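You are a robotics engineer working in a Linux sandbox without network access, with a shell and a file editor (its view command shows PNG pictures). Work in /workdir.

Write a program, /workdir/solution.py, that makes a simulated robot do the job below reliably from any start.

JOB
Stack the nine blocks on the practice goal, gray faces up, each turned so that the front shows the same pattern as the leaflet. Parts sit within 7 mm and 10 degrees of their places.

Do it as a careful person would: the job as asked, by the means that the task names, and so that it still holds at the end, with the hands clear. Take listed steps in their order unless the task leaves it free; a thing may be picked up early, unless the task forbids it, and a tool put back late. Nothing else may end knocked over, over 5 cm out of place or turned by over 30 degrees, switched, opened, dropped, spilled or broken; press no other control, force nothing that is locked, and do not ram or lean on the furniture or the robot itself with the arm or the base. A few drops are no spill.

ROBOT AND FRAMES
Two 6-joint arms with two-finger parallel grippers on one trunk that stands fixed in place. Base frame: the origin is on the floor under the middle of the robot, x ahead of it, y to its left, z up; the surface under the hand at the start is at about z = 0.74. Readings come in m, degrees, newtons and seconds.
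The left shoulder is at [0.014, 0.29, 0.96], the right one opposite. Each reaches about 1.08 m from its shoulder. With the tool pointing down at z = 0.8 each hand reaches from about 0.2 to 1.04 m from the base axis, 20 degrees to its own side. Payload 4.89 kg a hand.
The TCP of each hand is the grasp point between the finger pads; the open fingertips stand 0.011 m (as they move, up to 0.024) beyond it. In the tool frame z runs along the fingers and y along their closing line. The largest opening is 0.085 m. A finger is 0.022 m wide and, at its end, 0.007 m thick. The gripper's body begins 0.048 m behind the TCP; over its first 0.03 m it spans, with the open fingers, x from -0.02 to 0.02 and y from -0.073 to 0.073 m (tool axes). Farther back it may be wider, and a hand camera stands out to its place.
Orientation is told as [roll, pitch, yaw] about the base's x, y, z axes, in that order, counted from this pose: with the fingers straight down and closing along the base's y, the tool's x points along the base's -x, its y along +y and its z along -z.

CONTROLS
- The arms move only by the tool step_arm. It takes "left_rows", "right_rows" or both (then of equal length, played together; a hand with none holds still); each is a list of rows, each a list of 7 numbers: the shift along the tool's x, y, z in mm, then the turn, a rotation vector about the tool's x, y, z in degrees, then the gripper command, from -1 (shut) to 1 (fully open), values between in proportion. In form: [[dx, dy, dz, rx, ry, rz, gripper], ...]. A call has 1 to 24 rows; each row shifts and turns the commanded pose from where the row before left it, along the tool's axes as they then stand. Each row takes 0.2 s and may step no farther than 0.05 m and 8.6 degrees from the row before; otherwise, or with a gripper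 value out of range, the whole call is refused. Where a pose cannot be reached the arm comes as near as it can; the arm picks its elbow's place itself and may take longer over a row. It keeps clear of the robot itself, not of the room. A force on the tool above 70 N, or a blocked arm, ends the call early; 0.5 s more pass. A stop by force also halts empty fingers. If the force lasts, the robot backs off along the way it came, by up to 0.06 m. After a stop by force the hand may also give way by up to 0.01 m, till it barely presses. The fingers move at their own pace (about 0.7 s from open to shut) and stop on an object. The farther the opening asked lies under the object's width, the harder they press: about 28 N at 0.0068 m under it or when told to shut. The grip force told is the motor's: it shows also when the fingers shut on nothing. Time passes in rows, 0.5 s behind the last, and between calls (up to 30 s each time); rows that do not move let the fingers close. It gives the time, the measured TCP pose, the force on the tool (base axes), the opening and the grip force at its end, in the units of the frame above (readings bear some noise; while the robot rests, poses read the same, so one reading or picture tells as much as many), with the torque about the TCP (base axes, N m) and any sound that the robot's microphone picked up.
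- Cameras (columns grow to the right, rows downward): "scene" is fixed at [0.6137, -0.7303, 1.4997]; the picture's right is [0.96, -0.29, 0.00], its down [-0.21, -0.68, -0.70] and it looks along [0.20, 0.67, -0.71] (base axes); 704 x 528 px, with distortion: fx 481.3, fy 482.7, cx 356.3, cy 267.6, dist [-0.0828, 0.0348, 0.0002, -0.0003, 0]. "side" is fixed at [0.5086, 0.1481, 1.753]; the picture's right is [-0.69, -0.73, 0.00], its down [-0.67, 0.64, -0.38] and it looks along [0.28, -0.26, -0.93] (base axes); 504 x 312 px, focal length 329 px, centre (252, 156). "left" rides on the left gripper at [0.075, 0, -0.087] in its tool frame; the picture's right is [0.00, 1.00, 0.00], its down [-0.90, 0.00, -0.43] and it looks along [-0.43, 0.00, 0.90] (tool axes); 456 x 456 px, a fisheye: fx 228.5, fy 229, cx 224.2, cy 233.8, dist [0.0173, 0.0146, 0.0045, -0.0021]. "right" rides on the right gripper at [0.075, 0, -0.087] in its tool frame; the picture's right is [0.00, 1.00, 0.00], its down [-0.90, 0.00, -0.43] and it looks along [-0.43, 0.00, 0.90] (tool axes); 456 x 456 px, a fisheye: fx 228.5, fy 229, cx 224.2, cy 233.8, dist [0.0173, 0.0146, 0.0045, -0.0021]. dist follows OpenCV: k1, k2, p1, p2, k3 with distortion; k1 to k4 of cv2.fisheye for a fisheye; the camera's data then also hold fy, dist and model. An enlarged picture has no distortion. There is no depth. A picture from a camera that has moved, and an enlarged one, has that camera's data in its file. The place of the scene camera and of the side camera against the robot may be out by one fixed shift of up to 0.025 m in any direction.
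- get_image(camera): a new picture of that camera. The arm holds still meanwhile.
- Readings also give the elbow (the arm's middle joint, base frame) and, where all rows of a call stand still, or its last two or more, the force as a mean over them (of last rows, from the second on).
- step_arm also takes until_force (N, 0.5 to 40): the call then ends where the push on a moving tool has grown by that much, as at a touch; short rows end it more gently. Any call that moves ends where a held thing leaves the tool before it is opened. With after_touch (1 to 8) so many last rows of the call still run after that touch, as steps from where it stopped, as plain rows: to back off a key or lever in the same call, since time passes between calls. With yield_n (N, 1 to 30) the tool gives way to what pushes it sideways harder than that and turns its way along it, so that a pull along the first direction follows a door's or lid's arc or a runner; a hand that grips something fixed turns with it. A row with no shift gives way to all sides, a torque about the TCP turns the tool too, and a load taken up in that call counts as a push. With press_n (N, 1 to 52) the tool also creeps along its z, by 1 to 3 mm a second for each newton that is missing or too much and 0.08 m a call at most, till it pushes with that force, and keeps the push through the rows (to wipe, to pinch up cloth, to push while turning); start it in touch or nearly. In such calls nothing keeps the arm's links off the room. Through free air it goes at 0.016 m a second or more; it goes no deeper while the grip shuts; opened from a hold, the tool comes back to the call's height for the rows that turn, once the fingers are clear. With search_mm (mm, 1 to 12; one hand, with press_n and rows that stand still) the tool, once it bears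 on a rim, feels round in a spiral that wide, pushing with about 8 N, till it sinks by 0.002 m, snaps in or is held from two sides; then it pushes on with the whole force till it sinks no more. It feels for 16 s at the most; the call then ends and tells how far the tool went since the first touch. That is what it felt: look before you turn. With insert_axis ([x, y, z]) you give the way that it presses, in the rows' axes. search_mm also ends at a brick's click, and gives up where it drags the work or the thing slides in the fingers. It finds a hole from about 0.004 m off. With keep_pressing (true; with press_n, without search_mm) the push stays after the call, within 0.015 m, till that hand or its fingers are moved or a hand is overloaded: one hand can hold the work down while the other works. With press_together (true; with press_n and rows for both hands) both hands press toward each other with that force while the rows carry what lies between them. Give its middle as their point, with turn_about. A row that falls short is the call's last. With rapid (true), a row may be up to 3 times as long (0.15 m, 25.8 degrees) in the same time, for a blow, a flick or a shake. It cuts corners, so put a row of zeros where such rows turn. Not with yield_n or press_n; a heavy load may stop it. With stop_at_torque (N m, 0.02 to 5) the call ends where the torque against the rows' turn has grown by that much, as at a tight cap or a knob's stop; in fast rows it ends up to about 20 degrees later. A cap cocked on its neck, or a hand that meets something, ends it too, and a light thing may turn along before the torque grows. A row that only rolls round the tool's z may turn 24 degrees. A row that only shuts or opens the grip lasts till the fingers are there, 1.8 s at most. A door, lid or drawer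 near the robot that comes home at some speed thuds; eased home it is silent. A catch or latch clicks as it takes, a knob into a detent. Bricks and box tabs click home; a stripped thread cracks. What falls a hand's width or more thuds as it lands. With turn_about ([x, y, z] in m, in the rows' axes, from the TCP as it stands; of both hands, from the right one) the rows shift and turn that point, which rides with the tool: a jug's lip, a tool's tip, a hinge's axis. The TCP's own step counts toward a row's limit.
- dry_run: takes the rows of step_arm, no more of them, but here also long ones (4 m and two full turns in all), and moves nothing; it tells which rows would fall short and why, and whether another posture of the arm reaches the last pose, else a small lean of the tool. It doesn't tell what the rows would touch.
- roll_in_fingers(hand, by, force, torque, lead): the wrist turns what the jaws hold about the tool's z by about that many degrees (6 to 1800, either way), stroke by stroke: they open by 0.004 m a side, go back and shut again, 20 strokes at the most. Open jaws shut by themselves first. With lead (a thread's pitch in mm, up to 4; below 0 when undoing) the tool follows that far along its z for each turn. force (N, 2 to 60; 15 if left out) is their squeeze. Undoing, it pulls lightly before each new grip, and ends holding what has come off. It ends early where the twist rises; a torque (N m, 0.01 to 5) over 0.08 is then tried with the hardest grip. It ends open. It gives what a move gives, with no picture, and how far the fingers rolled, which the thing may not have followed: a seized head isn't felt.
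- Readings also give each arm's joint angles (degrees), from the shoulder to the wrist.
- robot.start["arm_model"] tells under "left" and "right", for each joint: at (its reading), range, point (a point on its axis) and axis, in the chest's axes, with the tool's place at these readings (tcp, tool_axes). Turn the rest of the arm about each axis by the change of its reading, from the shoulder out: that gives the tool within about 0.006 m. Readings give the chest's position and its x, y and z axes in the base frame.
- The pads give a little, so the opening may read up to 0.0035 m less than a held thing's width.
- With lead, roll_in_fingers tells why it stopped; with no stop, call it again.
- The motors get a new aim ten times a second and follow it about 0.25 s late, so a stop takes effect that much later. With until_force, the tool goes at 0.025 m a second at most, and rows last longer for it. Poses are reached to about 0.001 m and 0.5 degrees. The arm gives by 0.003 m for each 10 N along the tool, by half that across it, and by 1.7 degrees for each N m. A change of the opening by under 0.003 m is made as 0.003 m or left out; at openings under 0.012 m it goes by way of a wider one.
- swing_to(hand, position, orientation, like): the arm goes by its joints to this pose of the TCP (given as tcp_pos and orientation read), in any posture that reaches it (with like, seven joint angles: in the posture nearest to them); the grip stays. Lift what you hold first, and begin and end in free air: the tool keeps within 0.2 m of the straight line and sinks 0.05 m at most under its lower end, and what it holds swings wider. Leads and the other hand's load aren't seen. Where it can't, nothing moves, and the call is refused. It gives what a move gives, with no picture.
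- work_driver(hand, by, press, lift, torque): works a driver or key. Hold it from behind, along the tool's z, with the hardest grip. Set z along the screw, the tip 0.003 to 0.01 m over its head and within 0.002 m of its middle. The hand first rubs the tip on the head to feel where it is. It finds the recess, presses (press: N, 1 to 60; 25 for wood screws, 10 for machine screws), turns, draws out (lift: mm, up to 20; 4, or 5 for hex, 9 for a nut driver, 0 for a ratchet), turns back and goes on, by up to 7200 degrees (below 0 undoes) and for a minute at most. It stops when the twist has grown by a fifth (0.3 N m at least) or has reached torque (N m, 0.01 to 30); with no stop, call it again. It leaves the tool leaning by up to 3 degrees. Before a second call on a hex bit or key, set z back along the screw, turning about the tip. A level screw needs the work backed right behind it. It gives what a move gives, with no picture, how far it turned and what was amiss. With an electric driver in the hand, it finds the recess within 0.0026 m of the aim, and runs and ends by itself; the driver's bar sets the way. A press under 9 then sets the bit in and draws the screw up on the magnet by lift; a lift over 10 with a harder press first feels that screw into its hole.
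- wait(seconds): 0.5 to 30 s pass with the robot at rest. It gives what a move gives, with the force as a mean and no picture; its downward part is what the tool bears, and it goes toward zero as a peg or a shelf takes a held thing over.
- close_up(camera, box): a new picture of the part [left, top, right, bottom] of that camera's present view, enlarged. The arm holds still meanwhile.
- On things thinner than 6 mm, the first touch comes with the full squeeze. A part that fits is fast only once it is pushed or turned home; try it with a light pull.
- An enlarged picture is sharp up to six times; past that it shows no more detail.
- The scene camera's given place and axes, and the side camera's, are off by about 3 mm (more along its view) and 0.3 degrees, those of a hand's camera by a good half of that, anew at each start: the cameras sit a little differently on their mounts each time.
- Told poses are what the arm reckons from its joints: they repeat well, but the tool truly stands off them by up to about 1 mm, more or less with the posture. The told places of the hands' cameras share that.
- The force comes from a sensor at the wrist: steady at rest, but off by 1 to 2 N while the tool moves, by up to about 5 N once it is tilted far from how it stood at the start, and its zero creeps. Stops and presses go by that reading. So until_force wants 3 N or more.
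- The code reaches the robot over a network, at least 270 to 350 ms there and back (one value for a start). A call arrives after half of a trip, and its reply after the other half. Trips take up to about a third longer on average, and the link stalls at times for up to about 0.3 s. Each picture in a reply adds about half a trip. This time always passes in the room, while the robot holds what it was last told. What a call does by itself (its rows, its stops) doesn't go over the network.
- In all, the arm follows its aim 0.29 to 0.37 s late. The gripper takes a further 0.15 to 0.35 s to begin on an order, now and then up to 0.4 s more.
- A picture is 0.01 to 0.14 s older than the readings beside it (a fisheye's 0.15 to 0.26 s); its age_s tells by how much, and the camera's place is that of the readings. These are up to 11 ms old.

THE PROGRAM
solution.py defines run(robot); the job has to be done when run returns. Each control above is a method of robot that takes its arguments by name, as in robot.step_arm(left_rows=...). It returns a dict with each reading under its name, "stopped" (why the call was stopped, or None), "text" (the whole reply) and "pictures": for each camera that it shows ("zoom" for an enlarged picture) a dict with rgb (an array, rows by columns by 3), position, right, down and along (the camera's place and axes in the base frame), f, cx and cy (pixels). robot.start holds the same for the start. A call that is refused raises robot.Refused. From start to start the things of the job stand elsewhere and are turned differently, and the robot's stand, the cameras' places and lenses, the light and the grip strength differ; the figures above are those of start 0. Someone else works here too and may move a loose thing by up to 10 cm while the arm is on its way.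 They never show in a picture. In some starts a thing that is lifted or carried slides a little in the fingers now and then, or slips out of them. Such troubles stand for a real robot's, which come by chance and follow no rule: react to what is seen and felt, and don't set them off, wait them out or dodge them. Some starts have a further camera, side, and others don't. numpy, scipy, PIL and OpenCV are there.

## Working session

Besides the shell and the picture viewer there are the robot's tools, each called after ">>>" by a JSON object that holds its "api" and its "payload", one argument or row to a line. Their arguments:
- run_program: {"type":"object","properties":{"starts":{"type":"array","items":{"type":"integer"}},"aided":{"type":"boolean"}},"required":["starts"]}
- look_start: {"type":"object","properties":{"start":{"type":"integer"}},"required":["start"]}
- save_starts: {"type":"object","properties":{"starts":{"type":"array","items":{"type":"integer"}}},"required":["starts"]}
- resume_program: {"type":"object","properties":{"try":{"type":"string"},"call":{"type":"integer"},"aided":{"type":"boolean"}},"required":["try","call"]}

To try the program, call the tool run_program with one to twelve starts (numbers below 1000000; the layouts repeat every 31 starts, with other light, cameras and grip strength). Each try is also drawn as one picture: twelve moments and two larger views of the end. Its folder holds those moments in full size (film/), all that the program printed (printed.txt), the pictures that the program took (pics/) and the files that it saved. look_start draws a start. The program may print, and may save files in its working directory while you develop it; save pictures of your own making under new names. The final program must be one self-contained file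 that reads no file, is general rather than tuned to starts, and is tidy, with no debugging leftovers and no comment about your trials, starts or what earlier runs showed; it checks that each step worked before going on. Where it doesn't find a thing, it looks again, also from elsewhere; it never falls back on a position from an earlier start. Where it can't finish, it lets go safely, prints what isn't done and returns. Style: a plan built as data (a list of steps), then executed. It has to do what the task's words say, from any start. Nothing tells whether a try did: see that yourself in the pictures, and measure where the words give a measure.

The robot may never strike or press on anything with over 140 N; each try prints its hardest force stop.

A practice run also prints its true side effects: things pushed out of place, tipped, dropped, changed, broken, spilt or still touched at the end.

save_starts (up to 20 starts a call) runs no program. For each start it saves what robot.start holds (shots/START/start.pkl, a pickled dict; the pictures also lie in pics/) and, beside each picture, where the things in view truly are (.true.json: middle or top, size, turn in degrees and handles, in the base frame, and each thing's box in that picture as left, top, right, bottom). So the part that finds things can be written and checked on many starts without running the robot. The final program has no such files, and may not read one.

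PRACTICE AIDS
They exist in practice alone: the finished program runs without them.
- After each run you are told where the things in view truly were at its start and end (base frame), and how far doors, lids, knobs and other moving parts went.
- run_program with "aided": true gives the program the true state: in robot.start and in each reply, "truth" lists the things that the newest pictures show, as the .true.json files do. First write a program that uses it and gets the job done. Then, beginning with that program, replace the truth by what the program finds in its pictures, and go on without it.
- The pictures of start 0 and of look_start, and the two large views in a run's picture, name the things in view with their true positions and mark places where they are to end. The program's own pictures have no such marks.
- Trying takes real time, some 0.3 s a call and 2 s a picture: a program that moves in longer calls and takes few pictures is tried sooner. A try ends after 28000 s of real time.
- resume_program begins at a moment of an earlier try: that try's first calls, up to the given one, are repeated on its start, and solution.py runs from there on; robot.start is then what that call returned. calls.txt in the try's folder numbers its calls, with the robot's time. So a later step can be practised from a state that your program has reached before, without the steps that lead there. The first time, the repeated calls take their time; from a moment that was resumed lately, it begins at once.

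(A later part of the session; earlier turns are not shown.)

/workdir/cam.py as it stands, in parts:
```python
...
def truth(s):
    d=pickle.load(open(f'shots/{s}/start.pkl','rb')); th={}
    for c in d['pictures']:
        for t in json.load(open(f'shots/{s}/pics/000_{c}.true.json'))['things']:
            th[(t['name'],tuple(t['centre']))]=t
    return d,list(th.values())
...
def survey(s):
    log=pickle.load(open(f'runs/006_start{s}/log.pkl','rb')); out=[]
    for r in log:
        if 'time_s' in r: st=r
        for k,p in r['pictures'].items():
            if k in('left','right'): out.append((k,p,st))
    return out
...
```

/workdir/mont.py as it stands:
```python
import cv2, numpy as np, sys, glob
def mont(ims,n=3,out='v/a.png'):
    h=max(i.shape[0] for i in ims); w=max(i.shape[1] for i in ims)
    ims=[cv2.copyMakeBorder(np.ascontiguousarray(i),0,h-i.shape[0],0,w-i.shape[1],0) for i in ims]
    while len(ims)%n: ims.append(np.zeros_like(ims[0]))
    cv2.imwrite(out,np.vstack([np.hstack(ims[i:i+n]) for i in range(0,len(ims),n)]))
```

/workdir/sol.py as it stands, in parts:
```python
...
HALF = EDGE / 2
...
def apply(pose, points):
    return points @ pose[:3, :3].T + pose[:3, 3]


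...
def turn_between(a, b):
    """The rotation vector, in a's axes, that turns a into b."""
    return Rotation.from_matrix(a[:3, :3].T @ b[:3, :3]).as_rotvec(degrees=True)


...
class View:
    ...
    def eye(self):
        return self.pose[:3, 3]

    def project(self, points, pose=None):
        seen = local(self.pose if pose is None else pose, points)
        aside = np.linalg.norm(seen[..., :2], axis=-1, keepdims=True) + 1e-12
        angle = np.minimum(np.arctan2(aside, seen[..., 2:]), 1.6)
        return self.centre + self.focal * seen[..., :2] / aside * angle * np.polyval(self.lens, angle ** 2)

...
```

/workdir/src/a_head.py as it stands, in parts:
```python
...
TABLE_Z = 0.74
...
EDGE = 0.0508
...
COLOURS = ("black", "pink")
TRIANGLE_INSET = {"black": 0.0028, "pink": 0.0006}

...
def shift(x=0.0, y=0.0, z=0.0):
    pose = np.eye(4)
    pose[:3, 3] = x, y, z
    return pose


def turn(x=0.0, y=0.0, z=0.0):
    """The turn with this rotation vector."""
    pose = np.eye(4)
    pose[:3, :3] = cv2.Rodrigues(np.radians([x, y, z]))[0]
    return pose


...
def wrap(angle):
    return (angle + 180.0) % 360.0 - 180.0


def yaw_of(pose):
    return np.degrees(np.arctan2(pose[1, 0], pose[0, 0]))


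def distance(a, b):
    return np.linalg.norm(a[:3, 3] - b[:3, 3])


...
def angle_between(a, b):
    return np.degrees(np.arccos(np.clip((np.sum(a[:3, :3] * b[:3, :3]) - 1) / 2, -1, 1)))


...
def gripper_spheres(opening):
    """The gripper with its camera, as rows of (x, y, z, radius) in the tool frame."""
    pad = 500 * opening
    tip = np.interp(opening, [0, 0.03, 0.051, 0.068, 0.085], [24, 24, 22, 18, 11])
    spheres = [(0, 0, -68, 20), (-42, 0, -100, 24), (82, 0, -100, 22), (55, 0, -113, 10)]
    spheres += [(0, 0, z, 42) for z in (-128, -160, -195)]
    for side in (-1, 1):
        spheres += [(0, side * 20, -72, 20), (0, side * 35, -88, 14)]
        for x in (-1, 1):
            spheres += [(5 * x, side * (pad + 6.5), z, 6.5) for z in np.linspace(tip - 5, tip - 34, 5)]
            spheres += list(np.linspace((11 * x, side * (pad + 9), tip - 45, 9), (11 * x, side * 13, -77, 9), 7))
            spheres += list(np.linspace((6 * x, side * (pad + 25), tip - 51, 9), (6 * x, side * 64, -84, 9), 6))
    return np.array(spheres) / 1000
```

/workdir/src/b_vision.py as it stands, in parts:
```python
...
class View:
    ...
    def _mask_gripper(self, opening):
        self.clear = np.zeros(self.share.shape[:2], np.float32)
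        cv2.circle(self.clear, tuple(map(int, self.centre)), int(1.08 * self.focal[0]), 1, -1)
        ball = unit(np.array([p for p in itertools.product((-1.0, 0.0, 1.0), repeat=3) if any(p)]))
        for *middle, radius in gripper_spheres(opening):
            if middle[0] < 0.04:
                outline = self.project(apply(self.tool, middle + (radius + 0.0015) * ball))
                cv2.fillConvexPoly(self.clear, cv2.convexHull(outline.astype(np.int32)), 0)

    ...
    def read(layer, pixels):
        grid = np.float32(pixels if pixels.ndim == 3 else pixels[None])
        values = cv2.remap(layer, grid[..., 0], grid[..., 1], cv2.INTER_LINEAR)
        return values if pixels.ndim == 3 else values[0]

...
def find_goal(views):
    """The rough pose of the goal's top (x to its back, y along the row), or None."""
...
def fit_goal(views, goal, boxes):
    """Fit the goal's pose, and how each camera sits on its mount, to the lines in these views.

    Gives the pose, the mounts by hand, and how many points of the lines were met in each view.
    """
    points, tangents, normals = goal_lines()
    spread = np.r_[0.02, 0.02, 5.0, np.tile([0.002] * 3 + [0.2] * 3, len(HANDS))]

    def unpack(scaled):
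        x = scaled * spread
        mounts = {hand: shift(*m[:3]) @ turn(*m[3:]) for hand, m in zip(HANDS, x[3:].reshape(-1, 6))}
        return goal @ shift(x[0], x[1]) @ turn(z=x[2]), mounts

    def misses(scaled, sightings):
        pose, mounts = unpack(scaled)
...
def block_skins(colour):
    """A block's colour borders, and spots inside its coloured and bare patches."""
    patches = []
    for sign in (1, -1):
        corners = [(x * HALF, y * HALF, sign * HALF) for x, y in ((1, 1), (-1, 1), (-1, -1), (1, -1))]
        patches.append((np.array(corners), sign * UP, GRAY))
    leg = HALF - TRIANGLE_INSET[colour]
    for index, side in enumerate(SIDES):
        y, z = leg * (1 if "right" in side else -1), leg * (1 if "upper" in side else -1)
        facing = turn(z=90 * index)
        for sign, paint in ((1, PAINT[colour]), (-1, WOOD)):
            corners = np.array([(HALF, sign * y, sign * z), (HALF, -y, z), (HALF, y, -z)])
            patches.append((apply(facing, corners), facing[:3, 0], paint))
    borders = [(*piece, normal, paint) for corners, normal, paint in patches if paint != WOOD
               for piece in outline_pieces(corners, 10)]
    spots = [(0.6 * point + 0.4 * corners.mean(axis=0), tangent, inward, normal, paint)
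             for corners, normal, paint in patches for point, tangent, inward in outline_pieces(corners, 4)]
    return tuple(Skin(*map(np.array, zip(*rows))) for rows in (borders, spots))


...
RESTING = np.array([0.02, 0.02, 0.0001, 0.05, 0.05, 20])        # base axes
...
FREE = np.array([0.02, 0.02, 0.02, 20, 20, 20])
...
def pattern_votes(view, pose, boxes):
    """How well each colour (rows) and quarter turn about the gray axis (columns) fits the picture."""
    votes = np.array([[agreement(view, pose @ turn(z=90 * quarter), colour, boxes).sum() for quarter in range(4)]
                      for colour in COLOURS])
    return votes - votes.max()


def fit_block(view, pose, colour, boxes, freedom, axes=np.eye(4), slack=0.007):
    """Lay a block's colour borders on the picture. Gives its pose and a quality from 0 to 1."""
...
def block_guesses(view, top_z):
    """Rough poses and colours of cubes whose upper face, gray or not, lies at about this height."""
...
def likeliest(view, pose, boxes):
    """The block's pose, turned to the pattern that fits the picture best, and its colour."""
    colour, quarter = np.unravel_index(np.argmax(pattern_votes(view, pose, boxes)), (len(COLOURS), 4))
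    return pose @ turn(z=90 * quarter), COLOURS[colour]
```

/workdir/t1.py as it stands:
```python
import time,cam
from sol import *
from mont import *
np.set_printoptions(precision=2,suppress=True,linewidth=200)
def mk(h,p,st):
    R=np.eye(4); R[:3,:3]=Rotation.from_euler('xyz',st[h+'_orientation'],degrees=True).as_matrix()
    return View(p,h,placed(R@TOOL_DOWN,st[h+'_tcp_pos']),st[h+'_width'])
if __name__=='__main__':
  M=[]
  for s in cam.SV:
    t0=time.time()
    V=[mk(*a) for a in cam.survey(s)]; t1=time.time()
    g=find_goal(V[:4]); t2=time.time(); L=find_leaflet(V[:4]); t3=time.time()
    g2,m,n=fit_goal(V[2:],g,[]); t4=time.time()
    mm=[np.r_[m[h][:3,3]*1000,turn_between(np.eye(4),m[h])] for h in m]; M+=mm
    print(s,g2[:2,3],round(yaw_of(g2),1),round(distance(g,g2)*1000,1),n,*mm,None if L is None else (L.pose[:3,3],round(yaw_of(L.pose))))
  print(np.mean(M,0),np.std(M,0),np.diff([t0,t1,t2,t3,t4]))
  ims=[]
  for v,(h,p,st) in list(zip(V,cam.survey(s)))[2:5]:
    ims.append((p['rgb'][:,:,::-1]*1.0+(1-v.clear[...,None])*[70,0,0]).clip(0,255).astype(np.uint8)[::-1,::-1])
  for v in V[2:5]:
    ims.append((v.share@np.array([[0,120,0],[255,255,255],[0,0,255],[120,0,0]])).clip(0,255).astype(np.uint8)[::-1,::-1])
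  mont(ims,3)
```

View /workdir/v/a.png

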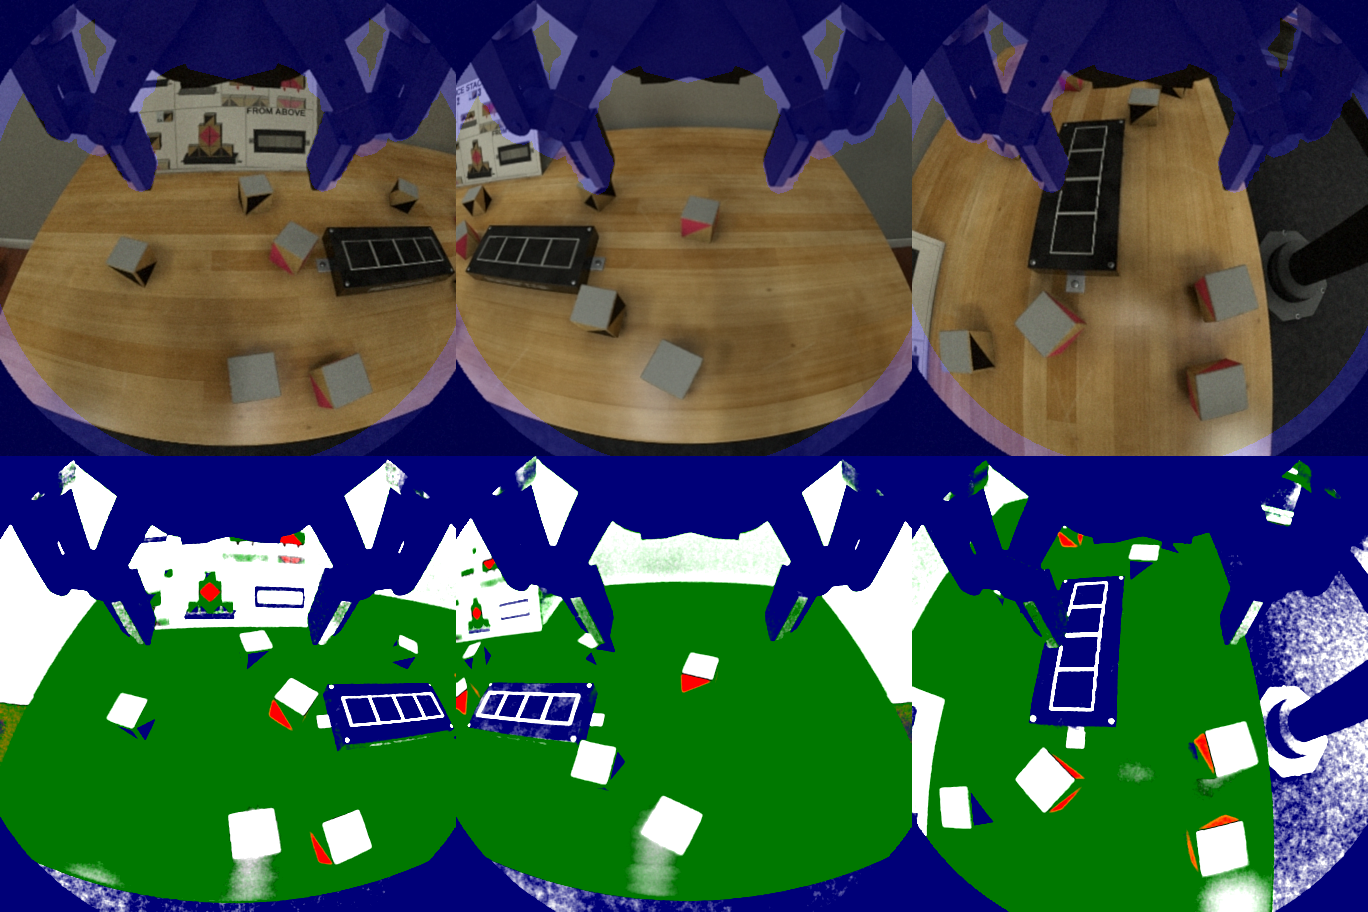

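```bash
cd /workdir; python3 - <<'EOF'
s=open('src/a_head.py').read()
s=s.replace("""        for x in (-1, 1):
""","""        for x in (-1, 1):
            spheres += [(11 * x, side * y, -55, 8) for y in (5, 15)]
""")
open('src/a_head.py','w').write(s)
s=open('src/b_vision.py').read()
s=s.replace("[0.002] * 3 + [0.2] * 3","[0.0015, 0.0015, 0.003, 0.2, 0.2, 0.2]").replace("int(1.08 * self","int(1.12 * self")
open('src/b_vision.py','w').write(s)
EOF
cat src/a_head.py src/b_vision.py > sol.py
cat > t2.py <<'EOF'
from t1 import *
E=[];EF=[]
for s in cam.SV:
    V=[mk(*a) for a in cam.survey(s)]
    g=find_goal(V[:4]); g2,m,n=fit_goal(V[2:],g,[])
    _,th=cam.truth(s%31); th=[t for t in th if 'block' in t['name']]
    T=[shift(*t['centre'])@turn(z=t['yaw']) for t in th]
    seen=np.zeros(9,int); bad=[]; t0=time.time(); qs=[]
    for vi,v in enumerate(V):
        v.pose=v.told_pose@m[v.hand]
        for p in block_guesses(v,TABLE_Z+EDGE):
            p,c=likeliest(v,p,[]); p,q=fit_block(v,p,c,[],RESTING)
            p,c=likeliest(v,p,[]); vt=np.sort(pattern_votes(v,p,[]).ravel())[-2]
            i=np.argmin([distance(p,t) for t in T]); d=distance(p,T[i]); a=angle_between(p,T[i])
            if d<0.006 and (a<5 and c==th[i]['name'].split()[0] or vt>-2 and p[2,2]>.9):
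                qs.append(q)
                if q>0.6:
                    seen[i]+=vt<-2; E.append(np.r_[(p-T[i])[:2,3]*1000,wrap((yaw_of(p)-yaw_of(T[i]))*4)/4])
                    if distance(p,v.pose)<0.3:
                        p,q=fit_block(v,p,c,[],FREE); EF.append(np.r_[(p-T[i])[:3,3]*1000,np.degrees(p[:2,2])])
            elif q>0.4: bad.append((vi,round(d*1000),round(a),c,round(float(q),2),round(float(vt),1),round(p[2,2])))
    print(s,seen,np.percentile(qs,[0,10,50]),bad,round((time.time()-t0)/8,2))
print(np.mean(E,0),np.std(E,0),np.abs(E).max(0));print(np.mean(EF,0),np.std(EF,0),np.abs(EF).max(0))
EOF
python3 t2.py
```

```text
32 [2 5 3 4 3 4 1 2 4] [0.6  0.85 0.98] [(1, 59, 171, 'black', 0.44, -9.8, 0), (2, 120, 90, 'black', 0.41, -3.1, 0), (4, 165, 113, 'black', 0.54, -2.0, 0)] 1.41
33 [4 6 4 4 2 4 1 4 5] [0.68 0.86 0.99] [(1, 4, 7, 'pink', 1.0, -10.9, 1), (5, 174, 138, 'black', 0.4, -2.5, 0)] 1.44
34 [3 5 3 4 2 5 2 4 4] [0.69 0.77 0.92] [(1, 6, 8, 'black', 0.79, -7.8, 1), (1, 9, 3, 'pink', 0.83, -11.0, 1), (1, 54, 95, 'black', 0.44, -8.6, 0)] 1.39
35 [1 4 5 4 3 6 3 4 5] [0.53 0.84 0.97] [(1, 59, 93, 'black', 0.6, -11.4, 0)] 1.45
38 [2 4 4 6 4 5 3 4 5] [0.7  0.85 0.95] [(0, 3, 7, 'pink', 1.0, -10.7, 1)] 1.31
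39 [2 4 4 4 2 3 2 2 4] [0.5  0.85 0.99] [(1, 261, 105, 'black', 0.4, -1.4, 0), (4, 221, 104, 'black', 0.4, -3.4, 0)] 1.66
40 [1 5 3 5 4 5 2 3 3] [0.74 0.84 0.97] [(0, 5, 17, 'pink', 0.76, -10.1, 1), (1, 3, 8, 'black', 1.0, -11.8, 1), (2, 1, 90, 'black', 0.7, -2.4, 1)] 1.63
42 [3 3 3 6 5 4 2 5 5] [0.67 0.83 0.91] [(1, 7, 2, 'black', 1.0, -11.8, 1), (1, 10, 3, 'black', 0.86, -8.3, 1)] 1.41
49 [2 4 3 5 3 5 4 4 4] [0.79 0.83 0.95] [(0, 3, 6, 'pink', 1.0, -10.2, 1), (6, 1, 90, 'black', 0.78, -2.6, 1)] 1.46
56 [2 4 2 5 6 6 3 3 5] [0.53 0.84 0.97] [(0, 1, 90, 'black', 0.8, -2.8, 1), (0, 50, 90, 'pink', 0.61, -8.4, 0)] 1.32
[-0.75  0.04  0.06] [1.17 1.08 0.98] [5.44 5.08 4.89]
[-0.32  0.13 -6.14  0.16 -0.04] [1.84 1.84 1.73 1.5  1.31] [ 4.3   4.11 10.67  8.73  5.33]
```

```bash
cd /workdir; cat >> cam.py <<'EOF'
def logviews(path):
    log=pickle.load(open(path,'rb')); out=[]
    for r in log:
        if 'time_s' in r: st=r
        for k,p in r['pictures'].items():
            if k in('left','right'): out.append((k,p,st))
    return out
EOF
cat > t3.py <<'EOF'
from t1 import *
import sol
A5=cam.logviews('runs/005_start0/log.pkl'); A4=cam.logviews('runs/004_start0/log.pkl')
V5=[mk(*a) for a in A5[:6]]; V4=[mk(*a) for a in A4]
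g=find_goal(V5); g,m,n=fit_goal(V5+V4[:8],g,[]); print(g[:3,3],n,*[np.r_[m[h][:3,3]*1000,turn_between(np.eye(4),m[h])] for h in m])
_,th=cam.truth(0); T=[shift(*t['centre'][:2],TABLE_Z+HALF)@turn(z=t['yaw']) for t in th]
ims=[]
for vi,bi in [(9,2),(10,2),(14,2),(0,4),(0,3),(5,5),(0,5)]:
    v=V4[vi]; v.pose=v.told_pose@m[v.hand]; c=th[bi]['name'].split()[0]
    p,q=fit_block(v,T[bi],c,[],RESTING); p2,q2=fit_block(v,p,c,[],FREE); print(vi,bi,q,(p-T[bi])[:3,3]*1000,q2,(p2-T[bi])[:3,3]*1000,np.degrees(p2[:2,2]))
    k=np.argmax([(p@turn(z=90*k))[:3,0]@(v.eye-p[:3,3]) for k in range(4)]); F=p@turn(z=90*k)
    U,W=np.meshgrid(np.arange(-.03,.03,.0002),np.arange(.03,-.03,-.0002))
    for P in (np.dstack([-W,U,U*0+HALF]),np.dstack([U*0+HALF,U,W])):
        im=v.read(A4[vi][1]['rgb'],v.project(apply(F,P)))[:,:,::-1].copy()
        cv2.rectangle(im,(23,23),(277,277),(255,0,0)); cv2.line(im,(23,23),(277,277),(255,0,0)); cv2.line(im,(23,277),(277,23),(255,0,0)); ims.append(im)
mont(ims[:2]+ims[4:],4)
EOF
python3 t3.py
```

```text
[ 0.82 -0.1   0.77] [101, 99, 101, 98, 95, 101, 94, 90, 33, 67, 101, 101, 101, 101] [ 1.08  1.06 -1.61 -0.01  0.06  0.14] [0.33 0.65 0.07 0.11 0.04 0.03]
9 2 0.8115942028985508 [-0.04  0.3  -0.03] 1.0 [ 1.69  0.63 -2.5 ] [0.06 0.36]
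10 2 0.8073536051644219 [-0.4   0.37 -0.03] 0.9723184739842134 [ 0.86  0.75 -2.19] [0.34 0.12]
14 2 0.7537533555712018 [ 0.29 -0.19 -0.01] 0.9640716314315796 [ 1.85  0.24 -4.77] [-0.4  0.6]
0 4 0.9789712381362915 [-1.33 -0.43 -0.01] 0.9898080450296401 [ 3.69 -0.3  -4.2 ] [-0.36  0.25]
0 3 0.9705882352941176 [-1.45  0.46 -0.01] 1.0 [ 4.2  -1.07 -4.44] [-0.52  0.37]
5 5 0.9996306896209717 [ 0.41 -0.38 -0.01] 1.0 [-0.02  5.43 -4.46] [ 0.61 -1.16]
0 5 0.8571428571428571 [-0.88  0.68 -0.01] 1.0 [ 0.76  0.02 -4.28] [0.6 0.6]
```

View /workdir/v/a.png

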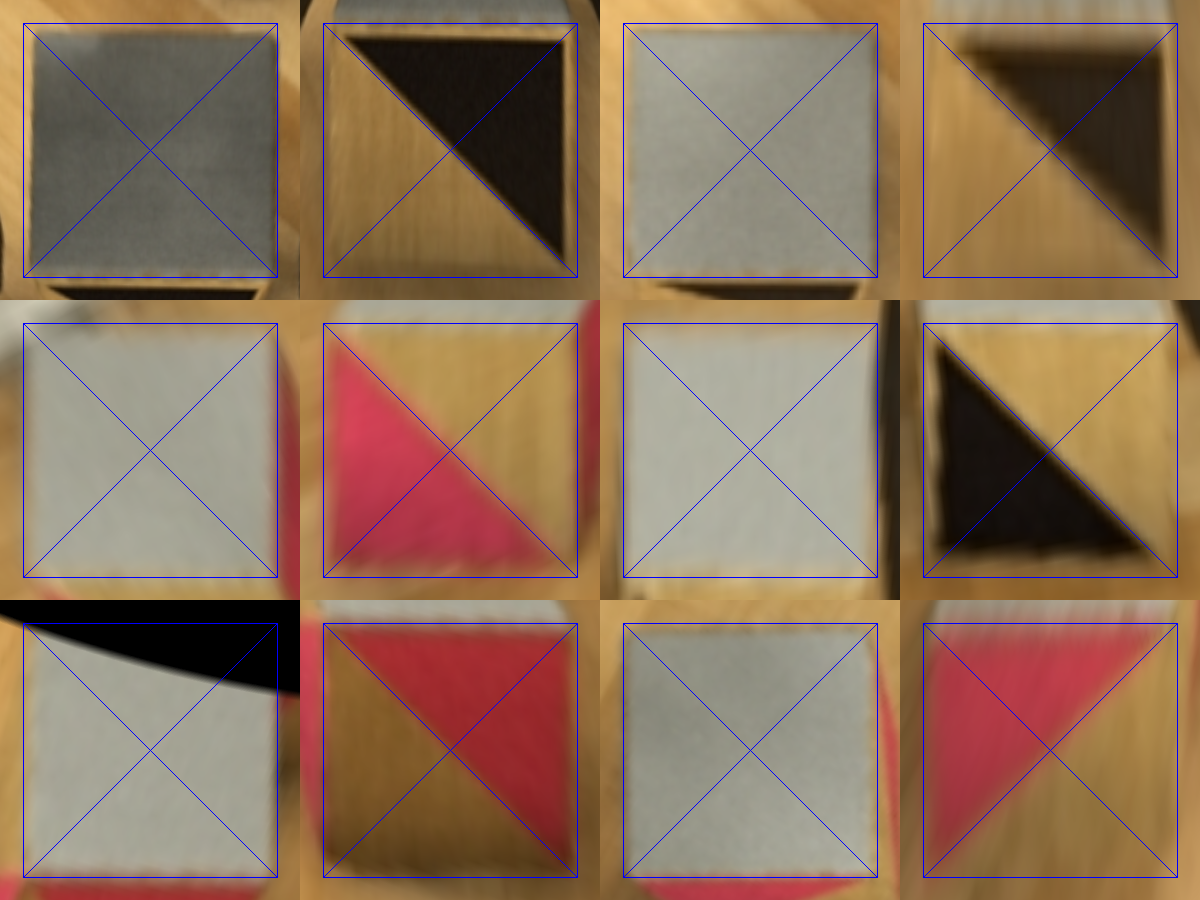

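```bash
cd /workdir; python3 - <<'EOF'
s=open('src/a_head.py').read()
s=s.replace('TRIANGLE_INSET = {"black": 0.0028, "pink": 0.0006}','PAINT_INSET = {"gray": 0.0008, "black": 0.0027, "pink": 0.0010}')
open('src/a_head.py','w').write(s)
s=open('src/b_vision.py').read()
s=s.replace("TRIANGLE_INSET","PAINT_INSET")
s=s.replace("""    for sign in (1, -1):
        corners = [(x * HALF, y * HALF, sign""","""    half = HALF - PAINT_INSET["gray"]
    for sign in (1, -1):
        corners = [(x * half, y * half, sign""")
open('src/b_vision.py','w').write(s)
EOF
cat src/a_head.py src/b_vision.py > sol.py; python3 t3.py; python3 t2.py | tail -2
```

```text
[ 0.82 -0.1   0.77] [101, 99, 101, 98, 95, 101, 94, 90, 33, 67, 101, 101, 101, 101] [ 1.08  1.06 -1.61 -0.01  0.06  0.14] [0.33 0.65 0.07 0.11 0.04 0.03]
9 2 1.0 [ 0.25 -0.21 -0.08] 1.0 [ 1.11  0.42 -1.25] [-0.22 -0.55]
10 2 0.9655202293395996 [-0.6   0.34 -0.03] 0.9738368827563065 [ 0.7   0.77 -1.59] [-0.09 -0.69]
14 2 0.9539241790771484 [ 0.37 -0.51 -0.01] 0.9745622873306274 [ 0.91 -0.1  -1.08] [-0.65 -0.56]
0 4 0.9887265354394913 [-1.51 -0.43 -0.01] 0.989824567437172 [ 2.01 -0.26 -2.5 ] [-1.6   0.17]
0 3 1.0 [-1.37  0.8  -0.  ] 1.0 [ 1.61 -0.39 -2.02] [-1.42  0.92]
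5 5 0.9998681545257568 [ 0.52 -0.53 -0.  ] 1.0 [ 0.08  1.96 -1.02] [ 0.67 -1.93]
0 5 1.0 [-0.76  0.97 -0.  ] 1.0 [-0.26  0.51 -0.78] [-0.64  0.93]
[-0.79  0.06  0.06] [1.16 1.14 0.9 ] [5.44 5.32 3.68]
[-0.57 -0.12 -0.37  0.14  0.06] [1.29 0.99 1.97 1.76 1.95] [4.86 3.09 5.93 8.42 9.14]
```

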